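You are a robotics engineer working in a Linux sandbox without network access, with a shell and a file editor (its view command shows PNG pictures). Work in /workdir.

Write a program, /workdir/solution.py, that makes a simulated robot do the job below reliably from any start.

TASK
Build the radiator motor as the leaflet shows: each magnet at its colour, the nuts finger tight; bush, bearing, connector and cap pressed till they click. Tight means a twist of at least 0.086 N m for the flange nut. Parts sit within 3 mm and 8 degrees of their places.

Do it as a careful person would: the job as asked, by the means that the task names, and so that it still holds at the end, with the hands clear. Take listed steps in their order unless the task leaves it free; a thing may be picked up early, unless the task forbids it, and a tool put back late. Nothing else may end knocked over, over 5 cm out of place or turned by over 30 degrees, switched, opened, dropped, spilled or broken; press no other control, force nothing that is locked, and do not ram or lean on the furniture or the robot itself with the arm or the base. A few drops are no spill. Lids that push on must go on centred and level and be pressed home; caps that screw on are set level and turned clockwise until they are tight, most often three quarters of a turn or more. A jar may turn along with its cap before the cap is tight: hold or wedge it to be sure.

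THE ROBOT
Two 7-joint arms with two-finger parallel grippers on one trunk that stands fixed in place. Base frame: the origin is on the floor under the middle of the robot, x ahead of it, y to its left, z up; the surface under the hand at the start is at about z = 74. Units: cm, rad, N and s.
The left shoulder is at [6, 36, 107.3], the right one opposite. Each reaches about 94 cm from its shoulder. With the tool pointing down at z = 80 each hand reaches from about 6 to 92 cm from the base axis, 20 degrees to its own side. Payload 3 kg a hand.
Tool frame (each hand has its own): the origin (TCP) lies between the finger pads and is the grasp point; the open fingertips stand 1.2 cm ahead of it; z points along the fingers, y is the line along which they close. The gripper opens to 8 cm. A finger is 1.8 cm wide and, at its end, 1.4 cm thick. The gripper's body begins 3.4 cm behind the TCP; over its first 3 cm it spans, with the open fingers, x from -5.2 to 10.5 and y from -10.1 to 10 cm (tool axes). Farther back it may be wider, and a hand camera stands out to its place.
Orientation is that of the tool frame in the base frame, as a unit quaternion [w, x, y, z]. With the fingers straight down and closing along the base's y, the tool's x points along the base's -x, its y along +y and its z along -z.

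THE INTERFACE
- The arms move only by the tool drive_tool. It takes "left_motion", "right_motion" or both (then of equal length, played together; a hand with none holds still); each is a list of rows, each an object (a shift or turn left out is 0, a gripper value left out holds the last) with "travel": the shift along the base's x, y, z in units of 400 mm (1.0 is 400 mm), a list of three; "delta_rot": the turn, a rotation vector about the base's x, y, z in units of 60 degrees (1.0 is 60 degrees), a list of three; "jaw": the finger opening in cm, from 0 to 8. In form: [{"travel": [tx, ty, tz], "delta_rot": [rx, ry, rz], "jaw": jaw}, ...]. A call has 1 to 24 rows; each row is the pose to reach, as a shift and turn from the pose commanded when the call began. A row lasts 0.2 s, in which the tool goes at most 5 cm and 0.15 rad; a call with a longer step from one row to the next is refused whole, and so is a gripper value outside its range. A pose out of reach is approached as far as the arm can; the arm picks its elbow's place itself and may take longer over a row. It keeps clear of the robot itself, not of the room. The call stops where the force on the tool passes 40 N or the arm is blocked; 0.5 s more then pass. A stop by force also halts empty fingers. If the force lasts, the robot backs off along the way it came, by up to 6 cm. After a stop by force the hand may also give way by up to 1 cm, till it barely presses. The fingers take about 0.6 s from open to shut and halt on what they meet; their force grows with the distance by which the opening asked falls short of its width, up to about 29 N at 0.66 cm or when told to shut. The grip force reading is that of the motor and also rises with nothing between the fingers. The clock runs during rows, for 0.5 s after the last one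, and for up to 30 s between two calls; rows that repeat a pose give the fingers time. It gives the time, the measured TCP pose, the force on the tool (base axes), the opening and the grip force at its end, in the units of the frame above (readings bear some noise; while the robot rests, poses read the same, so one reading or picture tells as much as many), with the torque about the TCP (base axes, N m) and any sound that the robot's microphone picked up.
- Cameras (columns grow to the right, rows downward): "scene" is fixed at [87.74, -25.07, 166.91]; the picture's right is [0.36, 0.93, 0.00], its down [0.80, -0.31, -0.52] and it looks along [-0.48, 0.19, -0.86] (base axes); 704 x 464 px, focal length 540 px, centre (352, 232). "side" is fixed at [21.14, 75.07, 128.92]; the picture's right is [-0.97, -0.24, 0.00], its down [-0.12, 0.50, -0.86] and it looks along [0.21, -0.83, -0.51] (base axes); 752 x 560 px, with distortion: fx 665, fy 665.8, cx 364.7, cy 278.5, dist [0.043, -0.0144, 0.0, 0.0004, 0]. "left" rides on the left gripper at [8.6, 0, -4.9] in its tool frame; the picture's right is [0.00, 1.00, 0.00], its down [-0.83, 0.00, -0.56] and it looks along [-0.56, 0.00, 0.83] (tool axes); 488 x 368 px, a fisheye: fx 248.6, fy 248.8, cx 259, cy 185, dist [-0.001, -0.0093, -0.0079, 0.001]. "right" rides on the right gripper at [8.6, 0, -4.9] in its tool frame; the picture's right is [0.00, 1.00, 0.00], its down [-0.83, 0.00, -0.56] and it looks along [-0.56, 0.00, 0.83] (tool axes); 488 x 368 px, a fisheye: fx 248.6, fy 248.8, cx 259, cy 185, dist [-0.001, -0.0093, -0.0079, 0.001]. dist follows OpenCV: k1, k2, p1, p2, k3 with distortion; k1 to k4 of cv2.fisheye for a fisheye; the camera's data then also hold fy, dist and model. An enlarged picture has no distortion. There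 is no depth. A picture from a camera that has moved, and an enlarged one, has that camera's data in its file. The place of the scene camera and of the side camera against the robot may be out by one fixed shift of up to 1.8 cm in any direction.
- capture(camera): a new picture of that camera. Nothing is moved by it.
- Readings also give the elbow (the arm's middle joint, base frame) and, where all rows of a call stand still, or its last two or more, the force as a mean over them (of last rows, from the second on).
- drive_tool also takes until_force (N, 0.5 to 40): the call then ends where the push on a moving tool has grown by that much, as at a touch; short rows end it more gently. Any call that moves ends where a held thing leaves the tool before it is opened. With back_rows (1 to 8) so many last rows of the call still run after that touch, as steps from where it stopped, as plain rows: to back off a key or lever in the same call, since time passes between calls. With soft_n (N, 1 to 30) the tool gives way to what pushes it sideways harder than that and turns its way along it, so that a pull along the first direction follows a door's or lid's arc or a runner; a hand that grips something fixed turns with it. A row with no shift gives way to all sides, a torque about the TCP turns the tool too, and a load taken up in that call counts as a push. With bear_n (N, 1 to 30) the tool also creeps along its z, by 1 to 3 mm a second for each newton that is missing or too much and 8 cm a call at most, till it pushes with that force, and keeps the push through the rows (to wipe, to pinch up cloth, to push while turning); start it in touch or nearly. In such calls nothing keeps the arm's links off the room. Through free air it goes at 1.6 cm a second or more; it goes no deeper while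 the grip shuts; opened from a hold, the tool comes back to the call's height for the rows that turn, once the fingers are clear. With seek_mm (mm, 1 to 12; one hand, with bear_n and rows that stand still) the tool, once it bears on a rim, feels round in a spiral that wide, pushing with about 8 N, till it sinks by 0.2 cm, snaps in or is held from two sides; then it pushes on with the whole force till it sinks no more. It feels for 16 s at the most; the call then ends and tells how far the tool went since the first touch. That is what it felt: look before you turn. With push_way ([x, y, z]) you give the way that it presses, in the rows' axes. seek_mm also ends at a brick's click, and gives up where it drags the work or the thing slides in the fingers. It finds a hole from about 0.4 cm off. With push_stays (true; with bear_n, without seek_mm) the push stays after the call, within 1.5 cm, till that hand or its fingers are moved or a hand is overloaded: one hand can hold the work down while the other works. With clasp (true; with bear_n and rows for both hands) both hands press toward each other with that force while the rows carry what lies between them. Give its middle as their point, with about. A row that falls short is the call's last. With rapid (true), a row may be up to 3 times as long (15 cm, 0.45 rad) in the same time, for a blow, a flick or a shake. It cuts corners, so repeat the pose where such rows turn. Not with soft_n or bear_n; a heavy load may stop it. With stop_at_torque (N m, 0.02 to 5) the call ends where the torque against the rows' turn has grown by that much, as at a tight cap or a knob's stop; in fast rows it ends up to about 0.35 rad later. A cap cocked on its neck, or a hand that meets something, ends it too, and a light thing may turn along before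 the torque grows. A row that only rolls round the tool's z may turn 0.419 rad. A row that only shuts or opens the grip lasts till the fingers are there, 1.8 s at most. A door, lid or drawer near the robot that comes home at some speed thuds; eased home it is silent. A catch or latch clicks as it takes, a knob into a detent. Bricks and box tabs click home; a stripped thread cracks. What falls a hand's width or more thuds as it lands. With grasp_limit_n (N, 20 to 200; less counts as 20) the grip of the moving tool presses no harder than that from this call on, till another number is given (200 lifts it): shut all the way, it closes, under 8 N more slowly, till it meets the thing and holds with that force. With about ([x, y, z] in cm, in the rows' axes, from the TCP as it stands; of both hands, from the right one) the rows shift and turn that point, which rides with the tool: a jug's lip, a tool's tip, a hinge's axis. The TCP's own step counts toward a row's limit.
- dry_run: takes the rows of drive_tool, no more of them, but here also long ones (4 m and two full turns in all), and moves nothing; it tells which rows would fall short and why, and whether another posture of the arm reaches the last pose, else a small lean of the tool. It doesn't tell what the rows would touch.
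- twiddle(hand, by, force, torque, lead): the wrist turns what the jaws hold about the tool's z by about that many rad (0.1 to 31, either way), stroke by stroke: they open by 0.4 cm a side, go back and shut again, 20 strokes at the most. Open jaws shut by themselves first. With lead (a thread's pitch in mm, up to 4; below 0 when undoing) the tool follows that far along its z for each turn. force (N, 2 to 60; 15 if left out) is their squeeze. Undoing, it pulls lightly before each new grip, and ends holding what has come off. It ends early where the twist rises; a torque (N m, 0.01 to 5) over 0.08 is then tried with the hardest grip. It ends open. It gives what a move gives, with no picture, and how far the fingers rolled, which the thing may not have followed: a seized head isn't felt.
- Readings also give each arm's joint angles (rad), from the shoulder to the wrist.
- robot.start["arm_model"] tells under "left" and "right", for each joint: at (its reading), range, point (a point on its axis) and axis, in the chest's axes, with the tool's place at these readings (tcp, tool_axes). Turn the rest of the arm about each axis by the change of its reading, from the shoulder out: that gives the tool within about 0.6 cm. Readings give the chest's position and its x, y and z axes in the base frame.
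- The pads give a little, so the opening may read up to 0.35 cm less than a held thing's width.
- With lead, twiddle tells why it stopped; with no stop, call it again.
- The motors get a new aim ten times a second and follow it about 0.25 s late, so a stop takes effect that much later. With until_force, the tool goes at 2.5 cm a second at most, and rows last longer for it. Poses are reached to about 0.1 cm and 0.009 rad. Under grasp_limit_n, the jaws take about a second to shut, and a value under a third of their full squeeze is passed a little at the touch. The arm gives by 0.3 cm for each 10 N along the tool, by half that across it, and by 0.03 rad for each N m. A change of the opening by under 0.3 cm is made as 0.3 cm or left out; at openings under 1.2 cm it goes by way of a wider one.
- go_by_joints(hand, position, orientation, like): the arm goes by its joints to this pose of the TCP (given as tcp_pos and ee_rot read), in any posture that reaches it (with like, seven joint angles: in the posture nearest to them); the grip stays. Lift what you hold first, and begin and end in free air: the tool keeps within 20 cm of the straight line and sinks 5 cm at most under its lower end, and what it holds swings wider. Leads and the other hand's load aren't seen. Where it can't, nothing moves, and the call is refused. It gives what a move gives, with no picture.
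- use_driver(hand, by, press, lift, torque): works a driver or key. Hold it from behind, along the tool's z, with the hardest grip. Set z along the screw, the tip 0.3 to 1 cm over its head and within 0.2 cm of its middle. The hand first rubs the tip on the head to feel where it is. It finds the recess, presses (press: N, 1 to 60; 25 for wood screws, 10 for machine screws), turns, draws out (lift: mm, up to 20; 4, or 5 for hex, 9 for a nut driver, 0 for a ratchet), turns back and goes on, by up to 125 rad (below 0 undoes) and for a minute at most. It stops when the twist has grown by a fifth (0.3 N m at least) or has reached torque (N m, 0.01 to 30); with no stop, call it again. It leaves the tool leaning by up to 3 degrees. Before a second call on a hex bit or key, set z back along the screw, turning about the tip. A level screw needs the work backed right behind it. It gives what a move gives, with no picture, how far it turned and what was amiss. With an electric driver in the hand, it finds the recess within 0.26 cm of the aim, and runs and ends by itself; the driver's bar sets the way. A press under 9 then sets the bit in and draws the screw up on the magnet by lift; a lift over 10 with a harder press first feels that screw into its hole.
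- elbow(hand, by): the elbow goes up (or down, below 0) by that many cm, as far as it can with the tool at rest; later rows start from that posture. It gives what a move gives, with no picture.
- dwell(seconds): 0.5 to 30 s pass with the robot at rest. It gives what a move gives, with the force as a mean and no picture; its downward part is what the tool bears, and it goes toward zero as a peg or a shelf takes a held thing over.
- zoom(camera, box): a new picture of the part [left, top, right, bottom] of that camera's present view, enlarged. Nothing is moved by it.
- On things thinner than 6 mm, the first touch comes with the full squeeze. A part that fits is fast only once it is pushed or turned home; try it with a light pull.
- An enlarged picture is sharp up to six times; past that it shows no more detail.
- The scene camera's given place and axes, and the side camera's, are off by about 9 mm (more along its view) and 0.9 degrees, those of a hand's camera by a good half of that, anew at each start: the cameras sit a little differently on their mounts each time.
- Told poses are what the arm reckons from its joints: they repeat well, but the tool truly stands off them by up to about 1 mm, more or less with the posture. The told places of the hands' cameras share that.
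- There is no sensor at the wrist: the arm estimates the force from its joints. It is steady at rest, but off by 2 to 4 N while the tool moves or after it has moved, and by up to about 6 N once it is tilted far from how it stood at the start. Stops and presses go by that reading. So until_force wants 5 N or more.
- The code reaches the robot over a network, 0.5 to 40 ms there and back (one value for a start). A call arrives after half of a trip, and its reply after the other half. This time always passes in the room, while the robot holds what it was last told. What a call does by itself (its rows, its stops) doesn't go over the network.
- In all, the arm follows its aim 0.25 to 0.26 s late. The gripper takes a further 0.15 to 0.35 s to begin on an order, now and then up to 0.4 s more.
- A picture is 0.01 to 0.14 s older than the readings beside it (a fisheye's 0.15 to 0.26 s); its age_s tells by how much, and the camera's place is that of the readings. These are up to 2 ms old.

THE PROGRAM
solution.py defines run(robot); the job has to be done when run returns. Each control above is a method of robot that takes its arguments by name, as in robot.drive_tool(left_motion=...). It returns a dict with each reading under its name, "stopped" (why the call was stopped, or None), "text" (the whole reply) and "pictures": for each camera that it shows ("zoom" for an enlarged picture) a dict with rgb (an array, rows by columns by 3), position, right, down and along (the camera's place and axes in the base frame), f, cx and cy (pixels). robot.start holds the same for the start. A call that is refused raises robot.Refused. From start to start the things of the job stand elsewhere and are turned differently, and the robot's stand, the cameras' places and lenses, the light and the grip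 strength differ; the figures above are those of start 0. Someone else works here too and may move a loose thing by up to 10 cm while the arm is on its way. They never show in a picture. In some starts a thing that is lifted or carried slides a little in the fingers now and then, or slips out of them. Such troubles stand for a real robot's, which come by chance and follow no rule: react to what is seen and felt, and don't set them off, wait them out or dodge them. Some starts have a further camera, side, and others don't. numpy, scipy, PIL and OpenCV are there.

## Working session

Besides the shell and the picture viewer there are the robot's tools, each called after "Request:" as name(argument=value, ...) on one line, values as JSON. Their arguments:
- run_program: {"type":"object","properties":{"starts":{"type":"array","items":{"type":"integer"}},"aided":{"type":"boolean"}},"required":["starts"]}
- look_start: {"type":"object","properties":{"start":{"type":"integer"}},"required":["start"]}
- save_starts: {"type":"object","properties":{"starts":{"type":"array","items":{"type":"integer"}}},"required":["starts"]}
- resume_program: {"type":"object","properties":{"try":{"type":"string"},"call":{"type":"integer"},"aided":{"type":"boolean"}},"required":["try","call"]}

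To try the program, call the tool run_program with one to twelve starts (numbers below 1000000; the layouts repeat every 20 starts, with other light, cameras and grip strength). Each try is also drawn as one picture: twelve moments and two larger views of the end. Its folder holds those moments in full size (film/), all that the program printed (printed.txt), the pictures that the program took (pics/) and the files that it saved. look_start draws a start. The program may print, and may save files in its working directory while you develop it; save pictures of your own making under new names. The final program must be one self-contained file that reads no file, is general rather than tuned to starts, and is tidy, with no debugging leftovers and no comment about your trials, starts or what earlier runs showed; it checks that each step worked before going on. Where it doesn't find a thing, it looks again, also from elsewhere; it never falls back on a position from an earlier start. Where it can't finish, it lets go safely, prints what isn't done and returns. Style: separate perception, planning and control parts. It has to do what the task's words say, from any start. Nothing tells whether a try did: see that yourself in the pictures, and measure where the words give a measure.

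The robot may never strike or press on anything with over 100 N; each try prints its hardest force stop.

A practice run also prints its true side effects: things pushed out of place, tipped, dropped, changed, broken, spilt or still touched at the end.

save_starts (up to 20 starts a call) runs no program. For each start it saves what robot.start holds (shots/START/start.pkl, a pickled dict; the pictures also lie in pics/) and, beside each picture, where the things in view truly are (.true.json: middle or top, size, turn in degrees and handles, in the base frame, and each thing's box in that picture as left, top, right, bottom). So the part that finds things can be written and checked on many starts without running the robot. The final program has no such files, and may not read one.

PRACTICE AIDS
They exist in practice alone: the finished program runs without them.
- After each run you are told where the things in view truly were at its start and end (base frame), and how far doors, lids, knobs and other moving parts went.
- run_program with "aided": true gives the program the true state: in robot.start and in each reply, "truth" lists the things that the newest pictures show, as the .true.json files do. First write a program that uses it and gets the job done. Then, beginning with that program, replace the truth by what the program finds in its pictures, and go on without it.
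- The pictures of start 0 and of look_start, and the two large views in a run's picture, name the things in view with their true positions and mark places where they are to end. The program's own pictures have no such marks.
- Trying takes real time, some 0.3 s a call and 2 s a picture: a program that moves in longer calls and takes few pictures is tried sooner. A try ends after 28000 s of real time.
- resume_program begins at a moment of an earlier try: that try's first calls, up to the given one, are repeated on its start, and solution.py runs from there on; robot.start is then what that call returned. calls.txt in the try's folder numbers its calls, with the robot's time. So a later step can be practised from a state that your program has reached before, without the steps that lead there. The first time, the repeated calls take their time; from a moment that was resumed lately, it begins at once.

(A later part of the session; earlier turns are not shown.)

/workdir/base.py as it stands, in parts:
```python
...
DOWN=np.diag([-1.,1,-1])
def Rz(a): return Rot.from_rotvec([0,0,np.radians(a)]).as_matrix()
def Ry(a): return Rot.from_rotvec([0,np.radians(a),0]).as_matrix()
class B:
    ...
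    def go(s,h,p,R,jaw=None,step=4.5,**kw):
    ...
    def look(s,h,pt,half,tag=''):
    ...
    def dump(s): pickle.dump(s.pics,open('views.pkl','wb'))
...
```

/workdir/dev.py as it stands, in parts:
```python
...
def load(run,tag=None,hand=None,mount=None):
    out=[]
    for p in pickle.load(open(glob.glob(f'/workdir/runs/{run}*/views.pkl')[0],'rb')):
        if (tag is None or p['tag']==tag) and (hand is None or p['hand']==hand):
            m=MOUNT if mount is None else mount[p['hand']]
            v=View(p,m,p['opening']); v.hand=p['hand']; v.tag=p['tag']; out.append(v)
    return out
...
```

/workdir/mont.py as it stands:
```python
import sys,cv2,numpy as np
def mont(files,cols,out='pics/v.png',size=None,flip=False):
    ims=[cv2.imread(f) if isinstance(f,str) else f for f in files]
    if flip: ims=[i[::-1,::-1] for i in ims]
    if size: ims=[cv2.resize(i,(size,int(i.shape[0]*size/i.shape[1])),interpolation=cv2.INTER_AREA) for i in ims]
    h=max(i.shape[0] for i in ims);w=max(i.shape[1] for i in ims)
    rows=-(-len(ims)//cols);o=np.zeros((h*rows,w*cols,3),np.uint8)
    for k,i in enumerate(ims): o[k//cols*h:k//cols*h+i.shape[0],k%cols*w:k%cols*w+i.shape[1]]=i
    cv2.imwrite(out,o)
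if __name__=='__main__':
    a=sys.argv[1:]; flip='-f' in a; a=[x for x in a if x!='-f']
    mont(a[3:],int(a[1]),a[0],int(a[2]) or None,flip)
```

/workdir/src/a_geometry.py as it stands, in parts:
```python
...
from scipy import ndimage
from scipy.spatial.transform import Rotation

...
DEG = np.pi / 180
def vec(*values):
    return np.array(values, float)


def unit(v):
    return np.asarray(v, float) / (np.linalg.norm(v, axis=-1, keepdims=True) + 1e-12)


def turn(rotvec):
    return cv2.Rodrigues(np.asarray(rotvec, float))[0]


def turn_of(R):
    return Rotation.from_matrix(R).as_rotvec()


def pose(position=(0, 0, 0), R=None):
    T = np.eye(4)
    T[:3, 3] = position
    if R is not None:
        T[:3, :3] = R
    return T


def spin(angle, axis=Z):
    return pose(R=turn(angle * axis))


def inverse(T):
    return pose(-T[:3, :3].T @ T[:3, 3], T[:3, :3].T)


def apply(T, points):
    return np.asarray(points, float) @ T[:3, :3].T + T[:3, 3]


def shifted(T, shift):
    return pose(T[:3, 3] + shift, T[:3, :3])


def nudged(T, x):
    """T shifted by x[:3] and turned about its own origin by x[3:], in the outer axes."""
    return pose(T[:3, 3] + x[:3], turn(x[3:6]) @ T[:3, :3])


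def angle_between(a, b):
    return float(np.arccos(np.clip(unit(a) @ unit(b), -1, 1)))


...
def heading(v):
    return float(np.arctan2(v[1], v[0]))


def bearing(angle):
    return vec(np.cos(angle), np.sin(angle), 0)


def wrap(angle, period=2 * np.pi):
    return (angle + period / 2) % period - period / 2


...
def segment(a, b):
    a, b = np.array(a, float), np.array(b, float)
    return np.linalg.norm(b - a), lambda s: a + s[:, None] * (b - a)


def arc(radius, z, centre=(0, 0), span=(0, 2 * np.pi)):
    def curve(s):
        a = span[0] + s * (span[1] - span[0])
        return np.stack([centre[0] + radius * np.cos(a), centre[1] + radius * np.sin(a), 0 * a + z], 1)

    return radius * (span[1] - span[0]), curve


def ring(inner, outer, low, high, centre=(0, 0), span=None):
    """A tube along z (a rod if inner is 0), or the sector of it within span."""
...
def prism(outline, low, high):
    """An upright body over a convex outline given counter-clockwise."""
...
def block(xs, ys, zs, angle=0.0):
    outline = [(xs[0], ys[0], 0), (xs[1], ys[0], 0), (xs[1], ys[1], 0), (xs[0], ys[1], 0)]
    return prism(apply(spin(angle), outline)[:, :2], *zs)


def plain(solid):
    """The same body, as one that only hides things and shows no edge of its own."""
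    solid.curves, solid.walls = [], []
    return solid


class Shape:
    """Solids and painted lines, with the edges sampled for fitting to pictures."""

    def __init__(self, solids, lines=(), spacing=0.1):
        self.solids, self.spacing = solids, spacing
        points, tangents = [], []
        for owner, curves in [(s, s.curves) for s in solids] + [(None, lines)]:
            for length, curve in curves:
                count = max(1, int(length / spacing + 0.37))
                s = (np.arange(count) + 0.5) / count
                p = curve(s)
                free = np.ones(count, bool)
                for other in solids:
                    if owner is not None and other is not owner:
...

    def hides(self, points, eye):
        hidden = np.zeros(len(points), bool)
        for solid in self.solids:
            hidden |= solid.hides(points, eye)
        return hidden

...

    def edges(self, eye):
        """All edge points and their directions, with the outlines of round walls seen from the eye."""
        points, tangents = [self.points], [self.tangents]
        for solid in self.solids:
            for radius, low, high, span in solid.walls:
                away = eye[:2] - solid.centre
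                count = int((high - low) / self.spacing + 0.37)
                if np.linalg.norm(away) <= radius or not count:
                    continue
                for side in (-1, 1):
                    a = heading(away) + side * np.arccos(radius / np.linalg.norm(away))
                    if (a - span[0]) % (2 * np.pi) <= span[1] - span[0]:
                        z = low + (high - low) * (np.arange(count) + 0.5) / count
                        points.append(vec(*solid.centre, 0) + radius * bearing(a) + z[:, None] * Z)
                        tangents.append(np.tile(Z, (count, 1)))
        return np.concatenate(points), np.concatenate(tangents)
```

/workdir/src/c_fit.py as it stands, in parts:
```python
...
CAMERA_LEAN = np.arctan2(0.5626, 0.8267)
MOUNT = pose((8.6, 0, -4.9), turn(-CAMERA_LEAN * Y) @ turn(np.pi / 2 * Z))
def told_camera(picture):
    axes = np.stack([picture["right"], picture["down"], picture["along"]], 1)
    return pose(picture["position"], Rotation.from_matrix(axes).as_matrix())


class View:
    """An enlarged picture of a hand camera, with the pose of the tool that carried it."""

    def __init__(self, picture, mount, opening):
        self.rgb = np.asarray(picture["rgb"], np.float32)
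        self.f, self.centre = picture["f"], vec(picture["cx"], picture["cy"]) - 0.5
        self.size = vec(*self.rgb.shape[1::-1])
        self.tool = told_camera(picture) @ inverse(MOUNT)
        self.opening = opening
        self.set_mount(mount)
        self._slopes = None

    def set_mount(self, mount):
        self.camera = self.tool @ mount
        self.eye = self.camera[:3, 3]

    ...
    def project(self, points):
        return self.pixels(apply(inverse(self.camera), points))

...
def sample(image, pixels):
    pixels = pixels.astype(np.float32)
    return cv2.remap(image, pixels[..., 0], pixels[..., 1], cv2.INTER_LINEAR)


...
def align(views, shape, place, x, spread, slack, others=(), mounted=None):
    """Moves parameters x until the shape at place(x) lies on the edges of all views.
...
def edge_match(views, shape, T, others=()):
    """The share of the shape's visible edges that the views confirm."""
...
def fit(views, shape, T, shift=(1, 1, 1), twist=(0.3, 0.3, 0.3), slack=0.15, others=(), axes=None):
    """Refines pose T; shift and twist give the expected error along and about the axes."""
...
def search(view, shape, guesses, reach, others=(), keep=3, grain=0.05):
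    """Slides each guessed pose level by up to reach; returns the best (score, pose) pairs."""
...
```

View /workdir/pics/v.png

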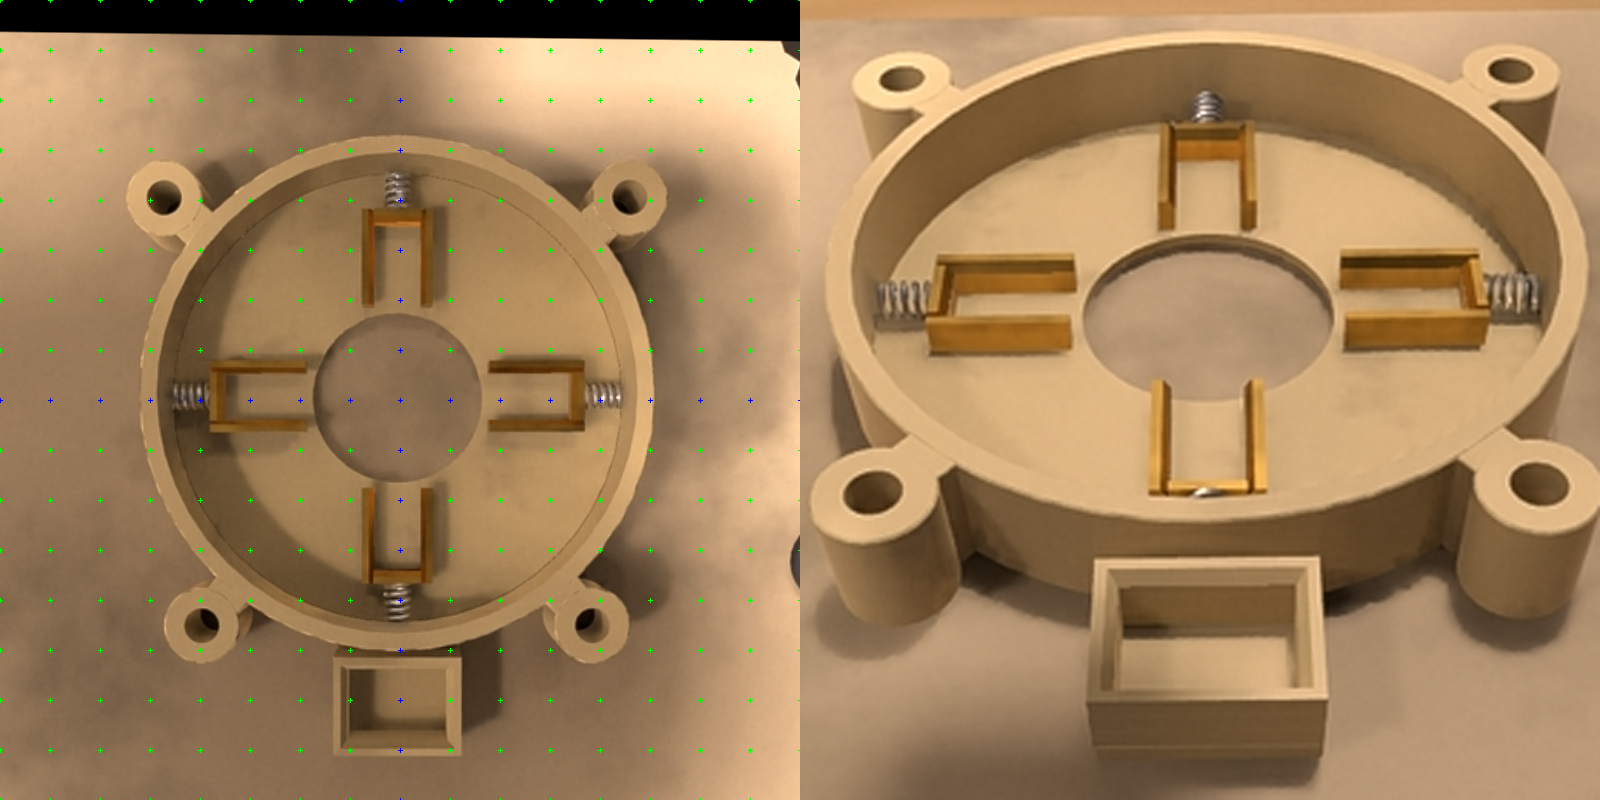

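```bash
cd /workdir; cat > src/b_shapes.py <<'E'


# =============================================================================
# Shapes: the parts, with z up and the origin under their middle as they are built in
# =============================================================================

STUD_ANGLES = [a * DEG for a in (140, -50, -140, 50)]
STUD_RADIUS = 5.97
STUDS = [STUD_RADIUS * bearing(a) for a in STUD_ANGLES]
QUARTERS = [k * np.pi / 2 for k in range(4)]
FLOOR, LEDGE, RIM, STUD_TOP = 0.3, 1.2, 4.39, 7.14
MAGNET_CENTRE = 4.45
TIP = 1.2


def bevelled(inner, outer, height, inner_bevel, outer_bevel):
    bevel = max(inner_bevel, outer_bevel)
    return [ring(inner, outer, 0, height - bevel),
            ring(inner and inner + inner_bevel, outer - outer_bevel, height - bevel, height)]


def housing_shape():
    solids = [ring(4.83, 5.09, 0.28, RIM), ring(1.11, 1.375, FLOOR, 0.8), ring(4.17, 4.84, FLOOR, LEDGE),
              plain(ring(0, 4.85, 0, FLOOR))]
    for a, stud in zip(STUD_ANGLES, STUDS):
        solids += [ring(0, 0.294, RIM, STUD_TOP - 0.04, stud[:2]),
                   ring(0, 0.79, RIM - 0.33, RIM - 0.01, stud[:2], (a - np.pi / 2, a + np.pi / 2)),
                   plain(block((5, STUD_RADIUS + 0.01), (-0.79, 0.79), (RIM - 0.33, RIM - 0.01), a))]
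    for a in QUARTERS:
        solids.append(plain(block((4.2, 4.8), (-0.45, 0.45), (LEDGE, 3.9), a + np.pi / 4)))
    for side in (1, -1):
        solids += [ring(0, 0.88, 0.2, 0.27, (0, side * 6.2)), ring(0, 0.27, 0.27, 0.85, (0, side * 6.2)),
                   plain(block((5, 6.2), (-0.88, 0.88), (0, 0.27), side * np.pi / 2))]
    marks = [segment(4.83 * bearing(a + d) + (RIM + 0.01) * Z, 5.09 * bearing(a + d) + (RIM + 0.01) * Z)
             for a in QUARTERS for d in (-0.246, 0.246)]
    return Shape(solids, marks, 0.14)


def plate_shape():
    solids = [ring(4.7, 5.04, 0, 1.59), ring(1.78, 4.71, 0, 0.29), block((-7.24, -5.27), (-1.29, 1.29), (0, 1.19))]
    for a, stud in zip(STUD_ANGLES, STUDS):
        solids += [ring(0.335, 0.735, 0, 1.59, stud[:2]), plain(block((4.9, 5.4), (-0.35, 0.35), (0, 1.59), a))]
    for a in QUARTERS:
        solids += [block((1.84, 3.82), (0.59, 0.72), (0.29, 0.8), a),
                   block((1.84, 3.82), (-0.72, -0.59), (0.29, 0.8), a),
                   block((3.7, 3.82), (-0.59, 0.59), (0.29, 0.8), a)]
    mouth = [(-7.09, -1.14, 1.19), (-5.42, -1.14, 1.19), (-5.42, 1.14, 1.19), (-7.09, 1.14, 1.19)]
    return Shape(solids, [segment(mouth[i - 1], mouth[i]) for i in range(4)], 0.14)


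def shield_shape():
    solids = [ring(0.875, 5.05, 0.17, 0.25), ring(0.875, 1.61, 0.25, 1.57), plain(ring(0.9, 5.0, 0, 0.2))]
    for a, stud in zip(STUD_ANGLES, STUDS):
        solids += [ring(0.335, 0.82, 0.17, 0.25, stud[:2]), plain(block((4.9, 5.5), (-0.55, 0.55), (0, 0.25), a))]
    return Shape(solids, spacing=0.14)


def armature_shape():
    return Shape([ring(0, 3.97, 1.45, 3.43), plain(ring(0, 2.0, 3.43, 3.95)), plain(ring(0, 0.5, 0, 1.45)),
                  ring(0, 1.365, 4.0, 5.38), ring(0, 1.3, 5.38, 5.43),
                  ring(0, 0.497, 5.43, 6.91), ring(0, 0.42, 6.91, 7.0)], spacing=0.1)


def nut_shape():
    corners = [(0.7 * bearing(k * np.pi / 3))[:2] for k in range(6)]
    return Shape([prism(corners, 0.11, 0.89), ring(0, 0.78, 0, 0.11)], [arc(0.33, 0.89), arc(0.33, 0)], 0.05)


SHAPES = {
    "housing": housing_shape(),
    "plate": plate_shape(),
    "shield": shield_shape(),
    "armature": armature_shape(),
    "nut": nut_shape(),
    "magnet": Shape([ring(4.2, 4.71, 0, 2.88, (-MAGNET_CENTRE, 0), (-0.62, 0.62))]),
    "brush": Shape([block((-1.01, 1.01), (-0.44, 0.44), (0, 1.04)), ring(0, 0.195, 1.04, 1.1)], spacing=0.05),
    "connector": Shape([block((-0.7, 0.7), (-0.975, 0.975), (0, 2.55))], spacing=0.07),
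    "bush": Shape(bevelled(0.51, 0.995, 1.0, 0.13, 0.07), spacing=0.06),
    "spacer": Shape(bevelled(0.52, 0.85, 0.6, 0.06, 0.04), spacing=0.05),
    "bearing": Shape(bevelled(0.51, 1.295, 0.8, 0.05, 0.06), [arc(0.72, 0.8), arc(1.06, 0.8)], 0.08),
    "cap": Shape(bevelled(0, 2.0, 0.95, 0, 0.06), spacing=0.08),
}


def fingers(opening):
    """The two fingers in the tool frame."""
    gap = opening / 2
    return Body([block((-0.9, 0.9), ys, zs) for side in (1, -1)
                 for ys, zs in ((sorted((side * gap, side * (gap + 1.4))), (-0.55, 1.12)),
                                (sorted((side * (gap + 0.7), side * (gap + 2.6))), (-3.4, -0.55)))])
E
python3 - <<'E'
import re
s=open('/workdir/src/a_geometry.py').read()
s=s.replace('''class Shape:
    """Solids and painted lines, with the edges sampled for fitting to pictures."""

    def __init__(self, solids, lines=(), spacing=0.1):
        self.solids, self.spacing = solids, spacing
''','''class Body:
    """A union of solids."""

    def __init__(self, solids):
        self.solids = solids

    def hides(self, points, eye):
        return np.any([solid.hides(points, eye) for solid in self.solids], axis=0)

    def contains(self, points, margin=0.0):
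        return np.any([solid.contains(points, margin) for solid in self.solids], axis=0)


class Shape(Body):
    """Solids and painted lines, with the edges sampled for fitting to pictures."""

    def __init__(self, solids, lines=(), spacing=0.1):
        super().__init__(solids)
        self.spacing = spacing
''')
a=s.index("    def hides(self, points, eye):\n        hidden = np.zeros"); b=s.index("    def edges(self, eye)")
s=s[:a]+s[b:]
open('/workdir/src/a_geometry.py','w').write(s)
E
cat > e1.py <<'E'
def run(robot):
    b=B(robot)
    b.go('left',[45,30,105],DOWN)
    P=np.array([48,-15,98.])
    R=Rz(-90)@Ry(-50)@DOWN
    b.go('left',np.array([46,28,104.])-R@np.array([8.6,0,-4.9]),R)
    print(b.last['left_tcp_pos'])
    for yaw,jaw in ((0,8),(90,8),(90,2),(45,2)):
        b.go('right',P,Rz(yaw)@DOWN,jaw); b.last=robot.dwell(seconds=1)
        pic=b.look('left',P+[-2,0,8],16,'hand'); pic['other']=b.pose('right')
    b.go('left',[45,30,105],DOWN)
    for h,P in (('right',[46,-12]),('left',[44,14])):
        b.go(h,P+[84],DOWN,0); b.go(h,P+[77],DOWN,0)
        pic=b.look(h,b.pose(h)[0],3,'tip'); print('camera offset',(pic['position']-pic['tcp']-pic['R']@[8.6,0,-4.9]).round(2))
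        for k in range(9):
            b.last=robot.drive_tool(**{h+'_motion':[dict(travel=[0,0,-(.5 if k==0 else .1)/40])]}); print(b.last[h+'_tcp_pos'][2],b.last[h+'_force'][2],end=' | ')
        b.go(h,P+[84],DOWN,0); b.go(h,[45,35 if h=='left' else -35,105],DOWN,8)
    b.dump()
E
cat base.py e1.py > solution.py
```

```text
(no output)
```

Request:
run_program(starts=[0])

```text
start 0: the program ran to its end; ended at 50 s after 43 calls; force stops 1, the hardest at 203 N; side effects: none; picture: runs/008_start0/film.png
truly, at the start (base frame, cm): red field magnet middle [43.3, 31.3, 76.3], turned 77.0 degrees; blue field magnet middle [40.6, 22.5, 76.3], turned -90.0 degrees; red field magnet middle [32.8, 13.8, 74.7], turned 10.0 degrees; blue field magnet middle [31.9, 20.0, 75.4], turned -147.0 degrees; rewound armature middle [33.7, -7.0, 77.5], turned -2.0 degrees; brush plate middle [54.5, 13.5, 75.7], turned -90.0 degrees; carbon brush middle [57.2, -32.5, 75.4], turned -75.0 degrees; carbon brush middle [34.4, -0.4, 75.1], turned 177.0 degrees; carbon brush middle [63.6, -17.1, 75.4], turned -68.0 degrees; carbon brush middle [53.6, -22.2, 75.4], turned 164.0 degrees; nylon spacer middle [31.3, -32.4, 74.3], turned -118.0 degrees; motor end shield middle [59.5, 30.0, 75.7], turned -64.0 degrees; bronze bush middle [37.6, -40.8, 74.5], turned 112.0 degrees; shaft bearing middle [63.8, -29.0, 75.3], turned 56.0 degrees; flange nut middle [39.1, -18.0, 75.3], turned -90.0 degrees; flange nut middle [30.8, -19.7, 74.4], turned 4.0 degrees
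truly, at the end (base frame, cm): red field magnet middle [43.3, 31.3, 76.3], turned 77.0 degrees; blue field magnet middle [40.6, 22.5, 76.3], turned -90.0 degrees; red field magnet middle [32.8, 13.8, 74.6], turned 10.0 degrees; blue field magnet middle [31.9, 20.0, 75.4], turned -147.0 degrees; rewound armature middle [33.7, -7.0, 77.5], turned -2.0 degrees; brush plate middle [54.5, 13.5, 75.7], turned -90.0 degrees; carbon brush middle [57.2, -32.5, 75.4], turned -75.0 degrees; carbon brush middle [34.4, -0.4, 75.1], turned 178.0 degrees; carbon brush middle [63.6, -17.1, 75.4], turned -68.0 degrees; carbon brush middle [53.6, -22.2, 75.4], turned 164.0 degrees; nylon spacer middle [31.3, -32.4, 74.3], turned -118.0 degrees; motor end shield middle [59.5, 30.0, 75.7], turned -64.0 degrees; bronze bush middle [37.6, -40.8, 74.5], turned 112.0 degrees; shaft bearing middle [63.8, -29.0, 75.3], turned 56.0 degrees; flange nut middle [39.1, -18.0, 75.3], turned -90.0 degrees; flange nut middle [30.8, -19.7, 74.4], turned 4.0 degrees
[45.89, 18.74, 107.5]
camera offset [0.03 0.13 0.07]
78.54 11.7 | 78.51 14.3 | 78.48 15.2 | 78.48 15.0 | 78.47 16.8 | 78.44 19.8 | 78.43 21.7 | 78.4 24.1 | 78.39 23.5 | camera offset [ 0.   -0.03 -0.04]
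76.48 1.5 | 76.37 1.8 | 76.27 0.9 | 76.18 1.1 | 76.14 1.6 | 76.14 4.0 | 76.14 7.1 | 76.14 9.5 | 76.13 12.1 |
```

```bash
cd /workdir; cat > t1.py <<'E'
from dev import *
M,_=pickle.load(open('cal1.pkl','rb'))
raw=pickle.load(open(glob.glob('runs/008*/views.pkl')[0],'rb'));V=load('008','hand',mount=M)
ims=[]
for v,p,ax in zip(V,raw,(0,1,1)):
    T=pose(*p['other']); res=.04
    a,z=np.meshgrid(np.arange(-13,13,res),np.arange(-22,3,res))
    P=np.zeros(a.shape+(3,));P[...,ax]=a;P[...,2]=z
    im=np.clip(sample(v.rgb,v.project(apply(T,P)))[...,::-1]*1.3,0,255).astype(np.uint8)
    for i in range(-12,13,2):
        for j in range(-22,3,2): cv2.drawMarker(im,(int((i+13)/res),int((j+22)/res)),(0,255,0) if i*j else (0,0,255),cv2.MARKER_CROSS,5)
    ims.append(im); print(apply(inverse(T),v.eye))
mont(ims,3,size=600)
E
python3 t1.py
```

```text
[ 2.363 42.254 -5.734]
[-42.094   2.289  -5.718]
[-42.189   2.265  -5.787]
```

View /workdir/pics/v.png

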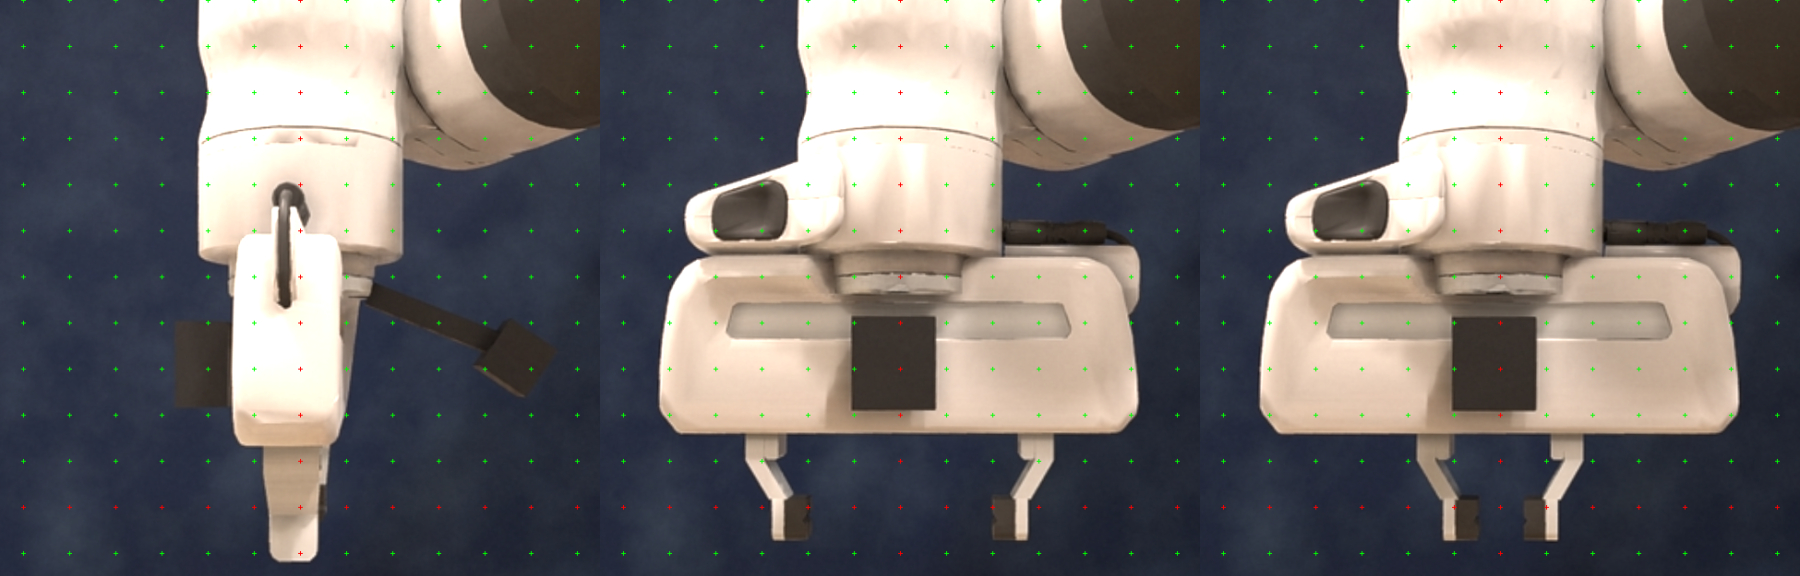

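```bash
cd /workdir
python3 - <<'E'
s=open('/workdir/src/a_geometry.py').read()
s+='''

class Group:
    """Shapes at fixed poses that are fitted or avoided as one."""

    def __init__(self, members):
        self.members = list(members)
        self.points = np.concatenate([apply(T, shape.points) for shape, T in self.members])
        self.middle = (self.points.min(0) + self.points.max(0)) / 2

    def hides(self, points, eye):
        return np.any([shape.hides(apply(inverse(T), points), apply(inverse(T), eye))
                       for shape, T in self.members], axis=0)

    def edges(self, eye):
        edges = [(shape.edges(apply(inverse(T), eye)), T) for shape, T in self.members]
        return (np.concatenate([apply(T, points) for (points, _), T in edges]),
                np.concatenate([tangents @ T[:3, :3].T for (_, tangents), T in edges]))
'''
open('/workdir/src/a_geometry.py','w').write(s)
s=open('/workdir/src/c_fit.py').read()
s=s.replace('''    def __init__(self, picture, mount, opening):''','''    def __init__(self, picture, mount, opening, bias=(0, 0, 0)):''').replace("self.tool = told_camera(picture) @ inverse(MOUNT)","self.tool = shifted(told_camera(picture) @ inverse(MOUNT), bias)")
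open('/workdir/src/c_fit.py','w').write(s)
E
cat > src/g_arm.py <<'E'


# =============================================================================
# Control: one arm
# =============================================================================

class Trouble(Exception):
    """A step did not work out."""


class Link:
    """The robot's controls, keeping the newest readings."""

    def __init__(self, robot):
        self.robot, self.readings = robot, robot.start
        self.clicks = 0

    def call(self, control, **arguments):
        try:
            reply = getattr(self.robot, control)(**arguments)
        except self.robot.Refused as refusal:
            raise Trouble(f"{control} was refused: {refusal}") from refusal
        if "left_tcp_pos" in reply:
            self.readings = reply
            self.clicks += "click" in reply["text"]
        return reply


class Arm:
    """Moves one hand and takes pictures with its camera."""

    def __init__(self, link, side):
        self.link, self.side = link, side
        self.sign = 1 if side == "left" else -1
        self.lens = link.readings["pictures"].get(side) or link.call("capture", camera=side)["pictures"][side]
        self.mount = MOUNT
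        self.offset = np.zeros(3)  # from the told TCP to the one that the camera's told place implies
        self.bias = np.zeros(3)  # from this arm's reckoning to the frame shared by both arms

    def read(self, name):
        return self.link.readings[f"{self.side}_{name}"]

    @property
    def tool(self):
        w, x, y, z = self.read("ee_rot")
        return pose(self.read("tcp_pos") + self.offset + self.bias, Rotation.from_quat([x, y, z, w]).as_matrix())

    @property
    def opening(self):
        return self.read("opening")

    @property
    def force(self):
        return np.array(self.read("force"))

    def rows(self, poses, start, jaw=None):
        rows = [{"travel": ((T - start)[:3, 3] / 40).tolist(),
                 "delta_rot": (turn_of(T[:3, :3] @ start[:3, :3].T) / (60 * DEG)).tolist()} for T in poses]
        return {f"{self.side}_motion": rows if jaw is None else [dict(row, jaw=float(jaw)) for row in rows]}

    def follow(self, poses, jaw=None, **options):
        """Drives through the poses, one to a row; returns why it was stopped, if it was."""
        start = self.tool
        for first in range(0, len(poses), 24):
            chunk = poses[first:first + 24]
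            stopped = self.link.call("drive_tool", **self.rows(chunk, start, jaw), **options)["stopped"]
            if stopped:
                return stopped
            start = chunk[-1]
        return None

    def move(self, *targets, jaw=None, step=4.5):
        """Goes through free air along straight legs and comes to rest at the last target."""
        poses = []
        for start, target in zip((self.tool,) + targets, targets):
            poses += straight_line(start, target, self.sign, step)
        stopped = self.follow(poses + [targets[-1]], jaw)
        if stopped:
            raise Trouble(f"the {self.side} arm was stopped: {stopped}")
        if self.error(targets[-1])[0] > 0.25:
            self.follow(straight_line(self.tool, targets[-1], self.sign, 1.0), until_force=10)
        distance, angle = self.error(targets[-1])
        if distance > 1.0 or angle > 0.1:
            raise Trouble(f"the {self.side} arm fell short by {distance:.1f} cm and {angle:.2f} rad")

    def error(self, target):
        return (np.linalg.norm((target - self.tool)[:3, 3]),
                np.linalg.norm(turn_of(target[:3, :3] @ self.tool[:3, :3].T)))

    def settle(self, target, tolerance=0.035, tries=4):
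        """Works off what is left between the tool and a target close by."""
        for k in range(tries):
            shift = (target - self.tool)[:3, 3]
            twist = turn_of(target[:3, :3] @ self.tool[:3, :3].T)
            if np.hypot(*shift[:2]) < tolerance and abs(shift[2]) < 2 * tolerance and np.linalg.norm(twist) < 0.007:
                break
            self.follow([nudged(self.tool, np.r_[shift, twist] * (0.8 if k else 1.0))])

    def creep(self, shift, speed=1.5, force=8):
        """Moves slowly by shift until something resists; returns whether the whole way was made."""
        start, length = self.tool, np.linalg.norm(shift)
        count = int(np.ceil(length / (0.2 * speed))) or 1
        stopped = self.follow([shifted(start, shift * (k + 1) / count) for k in range(count)], until_force=force)
        return not stopped and (self.tool - start)[:3, 3] @ unit(shift) > length - 0.2

    def grip(self, opening):
        self.follow([self.tool] * 2, jaw=opening)
        return self.opening

    def reaches(self, *targets):
        """Whether the arm could go through these poses from where it stands."""
        poses = []
        for start, target in zip((self.tool,) + targets, targets):
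            poses += straight_line(start, target, self.sign, 60, 1.5, ease=False)
        return self.link.call("dry_run", **self.rows(poses[:24], self.tool))

    def look(self, point, half):
        """An enlarged picture that reaches half (cm) to all sides of a point."""
        local = apply(inverse(self.tool @ self.mount), point)
        angle = angle_between(local, Z)
        middle = vec(self.lens["cx"], self.lens["cy"]) + self.lens["f"] * angle * unit(local[:2])
        height, width = self.lens["rgb"].shape[:2]
        reach = np.clip(self.lens["f"] * np.arctan(half / np.linalg.norm(local)), 30, height / 2)
        middle = np.clip(middle, 12, (width - 12, height - 12))
        box = np.clip(np.r_[middle - reach, middle + reach], 0, (width, height, width, height))
        picture = self.link.call("zoom", camera=self.side, box=box.tolist())["pictures"]["zoom"]
        view = View(picture, self.mount, self.opening, self.bias)
        self.offset += 0.6 * (view.tool - self.tool)[:3, 3]
        return view
E
cat > src/e_plan.py <<'E'


# =============================================================================
# Planning: tool attitudes, paths, clearance and grasps
# =============================================================================

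DOWN = np.diag([-1.0, 1.0, -1.0])
SHOULDER = vec(6, 36, 107.3)


def attitude(yaw, lean=0.0, roll=0.0):
    """The tool pointing down, turned by yaw; a positive lean lifts the camera's side."""
    return turn(yaw * Z) @ turn(lean * Y) @ turn(roll * X) @ DOWN


def easy_yaw(position, sign):
    """The yaw at which the last joint of the left (sign 1) or right (-1) arm is at mid range."""
    return heading(position - SHOULDER * (1, sign, 1)) - sign * 45 * DEG


def wrist_angles(T, sign):
    """Yaw, lean and roll of a tool pose, with the yaw unwound as the last joint has it."""
    yaw, lean, roll = Rotation.from_matrix(T[:3, :3] @ DOWN).as_euler("ZYX")
    middle = easy_yaw(T[:3, 3], sign)
    return vec(middle + wrap(yaw - middle), lean, roll)


def straight_line(start, target, sign, step, turn_step=0.13, ease=True):
    a, b = wrist_angles(start, sign), wrist_angles(target, sign)
    shift = (target - start)[:3, 3]
    count = int(np.ceil(max(np.linalg.norm(shift) / step, np.linalg.norm(b - a) / turn_step, 1)))
    shares = list(np.arange(1, count + 1) / count)
    if ease and np.linalg.norm(shift) / count > 1:
        shares = [0.4 / count] + shares[:-1] + [1 - 0.35 / count, 1]
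    return [pose(start[:3, 3] + s * shift, attitude(*(a + s * (b - a)))) for s in shares]


def viewpoint(point, distance, yaw, lean, dip=0.0):
    """The tool pose whose camera sees the point from that distance, dip above the picture's middle."""
    R = attitude(yaw, lean)
    sight = R @ turn(-(CAMERA_LEAN - dip) * Y) @ Z
    return pose(point - distance * sight - R @ MOUNT[:3, 3], R)
E
cat > src/d_find.py <<'E'


# =============================================================================
# Perception: calibration and finding things
# =============================================================================

def calibrate(views, rough):
    """The camera's true mount and the housing's pose, from views of the housing from several sides."""
    shape = SHAPES["housing"]
    marks = np.array([p + z * Z for p in STUDS for z in (0, STUD_TOP)])
    seen = []
    for view in views:
        start = search(view, shape, [rough @ spin(a * DEG) for a in (-2, 0, 2)], 2.0, keep=1)[0][1]
        T, match = fit([view], shape, start, twist=(0.02, 0.02, 0.05), slack=0.25)
        if match > 0.4:
            seen.append((view, view.project(apply(T, marks))))
    spread = np.r_[1, 1, 1, 0.02, 0.02, 0.02, 3, 3, 3, 0.003, 0.003, 0.1]

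    def mounted(x):
        return nudged(MOUNT, x[:6])

    def place(x):
        return nudged(rough, x[6:])

    def misfit(x):
        gaps = [view.pixels(apply(inverse(view.tool @ mounted(x)) @ place(x), marks)) - pixels
                for view, pixels in seen]
        return np.r_[np.ravel(gaps), x / spread]

    x = least_squares(misfit, np.zeros(12), loss="soft_l1", x_scale=spread).x
    x = align(views, shape, place, x, spread, 0.1, mounted=mounted)
    for view in views:
        view.set_mount(mounted(x))
    return mounted(x), place(x), [edge_match([view], shape, place(x)) for view in views]
E
sed -i 's/^from scipy.spatial.transform import Rotation/from scipy.optimize import least_squares\nfrom scipy.spatial.transform import Rotation/' src/a_geometry.py
cat > dbg.py <<'E'


# ---- development hooks ----
import pickle as _pk, time as _tm
np.set_printoptions(suppress=True, linewidth=220, precision=2)
_VIEWS = []
_look, _call = Arm.look, Link.call
def _look2(self, point, half):
    v = _look(self, point, half)
    import sys
    v.number = len(_VIEWS)
    _VIEWS.append(dict(v._picture, hand=self.side, tag=sys._getframe(1).f_code.co_name, opening=self.opening, mount=self.mount, bias=self.bias.copy(), point=np.array(point), call=Link.count))
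    with open('views.pks', 'ab') as f: _pk.dump(_VIEWS[-1], f)
    return v
Link.count = 0
def _call2(self, control, **a):
    r = _call(self, control, **a); Link.count += 1
    with open('replies.txt', 'a') as f:
        f.write(f"#{Link.count} {control} { {k: (v if 'motion' not in k else (len(v), np.round(np.array(v[-1]['travel'])*40,2).tolist(), v[-1].get('jaw'))) for k, v in a.items()} }\n{r['text']}\n")
    return r
_vinit = View.__init__
def _vinit2(self, picture, *a, **k): _vinit(self, picture, *a, **k); self._picture = picture
View.__init__ = _vinit2
Arm.look, Link.call = _look2, _call2
def show(T): return np.r_[T[:3,3],turn_of(T[:3,:3])/DEG].round(2)
def note(*a): print(f'[{Link.count} v{len(_VIEWS)-1}]', *a)
def extra(r): return [l for l in r['text'].split('\n') if not l.startswith(('left_','right_','chest','t:')) and 'joints allow' not in l]
E
cat >> dev.py <<'E'
def loadv(run):
    out=[]
    with open(glob.glob(f'/workdir/runs/{run}*/views.pks')[0],'rb') as f:
        while True:
            try: p=pickle.load(f)
            except EOFError: break
            v=View(p,p['mount'],p['opening'],p['bias']); v.hand=p['hand']; v.tag=p['tag']; v.point=p['point']; v.call=p['call']; out.append(v)
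    return out
E
cat > e2.py <<'E'
def park(arm): return pose((42,arm.sign*40,102),attitude(0))
def calib(arm,rough):
    H=rough[:3,3]+3*Z; views=[]
    for yaw,lean,d in ((0,34,24),(-45,5,22),(45,-5,22),(135,5,22)):
        arm.move(viewpoint(H,d,-arm.sign*yaw*DEG,lean*DEG)); views.append(arm.look(H,8.5))
    t=_tm.time(); arm.mount,T,m=calibrate(views,rough); note(arm.side,show(T),show(arm.mount@inverse(MOUNT))[3:],arm.mount[:3,3],np.round(m,2),_tm.time()-t)
    return T
def run(robot):
    link=Link(robot); L,R=Arm(link,'left'),Arm(link,'right')
    L.move(park(L)); R.move(park(R))
    rough=pose((52,-2,74.9))
    print(R.reaches(pose((50,-20,80),attitude(0)))); print(R.reaches(pose((50,-20,90),attitude(0)),pose((99,-20,80),attitude(0)),pose((50,-20,90),attitude(-2.2)))['text'])
    TL=calib(L,rough); L.move(shifted(L.tool,8*Z),park(L)); TR=calib(R,rough); R.move(shifted(R.tool,8*Z),park(R))
    print(repr(L.mount.round(5).tolist()),repr(R.mount.round(5).tolist()),TL.round(5).tolist(),TR.round(5).tolist())
E
cat src/*.py dbg.py e2.py > solution.py
```

```text
(no output)
```

Request:
run_program(starts=[0])

```text
start 0: the program ran to its end; ended at 43 s after 24 calls; force stops 0; side effects: none; picture: runs/009_start0/film.png
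truly, at the start (base frame, cm): red field magnet middle [43.3, 31.3, 76.3], turned 77.0 degrees; blue field magnet middle [40.6, 22.5, 76.3], turned -90.0 degrees; red field magnet middle [32.8, 13.8, 74.7], turned 10.0 degrees; blue field magnet middle [31.9, 20.0, 75.4], turned -147.0 degrees; rewound armature middle [33.7, -7.0, 77.5], turned -2.0 degrees; brush plate middle [54.5, 13.5, 75.7], turned -90.0 degrees; carbon brush middle [57.2, -32.5, 75.4], turned -75.0 degrees; carbon brush middle [34.4, -0.4, 75.1], turned 177.0 degrees; carbon brush middle [63.6, -17.1, 75.4], turned -68.0 degrees; carbon brush middle [53.6, -22.2, 75.4], turned 164.0 degrees; nylon spacer middle [31.3, -32.4, 74.3], turned -118.0 degrees; motor end shield middle [59.5, 30.0, 75.7], turned -64.0 degrees; bronze bush middle [37.6, -40.8, 74.5], turned 112.0 degrees; shaft bearing middle [63.8, -29.0, 75.3], turned 56.0 degrees; flange nut middle [39.1, -18.0, 75.3], turned -90.0 degrees; flange nut middle [30.8, -19.7, 74.4], turned 4.0 degrees
truly, at the end (base frame, cm): red field magnet middle [43.3, 31.3, 76.3], turned 77.0 degrees; blue field magnet middle [40.6, 22.5, 76.3], turned -90.0 degrees; red field magnet middle [32.8, 13.8, 74.7], turned 10.0 degrees; blue field magnet middle [31.9, 20.0, 75.4], turned -147.0 degrees; rewound armature middle [33.7, -7.0, 77.5], turned -2.0 degrees; brush plate middle [54.5, 13.5, 75.7], turned -90.0 degrees; carbon brush middle [57.2, -32.5, 75.4], turned -75.0 degrees; carbon brush middle [34.4, -0.4, 75.1], turned 177.0 degrees; carbon brush middle [63.6, -17.1, 75.4], turned -68.0 degrees; carbon brush middle [53.6, -22.2, 75.4], turned 164.0 degrees; nylon spacer middle [31.3, -32.4, 74.3], turned -118.0 degrees; motor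 end shield middle [59.5, 30.0, 75.7], turned -64.0 degrees; bronze bush middle [37.6, -40.8, 74.5], turned 112.0 degrees; shaft bearing middle [63.8, -29.0, 75.3], turned 56.0 degrees; flange nut middle [39.1, -18.0, 75.3], turned -90.0 degrees; flange nut middle [30.8, -19.7, 74.4], turned 4.0 degrees
{'stopped': None, 'text': 'every row is in reach', 'every row is in reach': '', 'pictures': {}}
right hand would fall short: row 2, 3 (row 2: the arm is stretched; short by 14.2 cm and 0.0 rad; another posture of the arm reaches the last pose)
[12 v3] left [52.13 -2.05 74.93 -0.09 -0.05 -0.27] [-0.69 -0.27  0.43] [ 8.32 -0.24 -4.17] [0.76 0.65 0.57 0.65] 0.9680819511413574
[22 v7] right [52.15 -1.85 75.    0.04  0.    0.36] [ 0.08  0.13 -0.02] [ 8.25 -0.03 -4.94] [0.75 0.71 0.68 0.66] 0.8972539901733398
[[-0.00746, -0.82405, -0.56646, 8.32116], [0.9999, -0.013, 0.00575, -0.23855], [-0.01211, -0.56636, 0.82407, -4.169], [0.0, 0.0, 0.0, 1.0]] [[0.00029, -0.82797, -0.56077, 8.25189], [1.0, 0.00104, -0.00102, -0.02653], [0.00142, -0.56077, 0.82797, -4.93646], [0.0, 0.0, 0.0, 1.0]] [[0.99999, 0.00466, -0.00079, 52.13143], [-0.00466, 0.99999, 0.00153, -2.05444], [0.00079, -0.00152, 1.0, 74.92599], [0.0, 0.0, 0.0, 1.0]] [[0.99998, -0.00629, 1e-05, 52.1465], [0.00629, 0.99998, -0.00073, -1.84582], [-0.0, 0.00073, 1.0, 75.00403], [0.0, 0.0, 0.0, 1.0]]
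```

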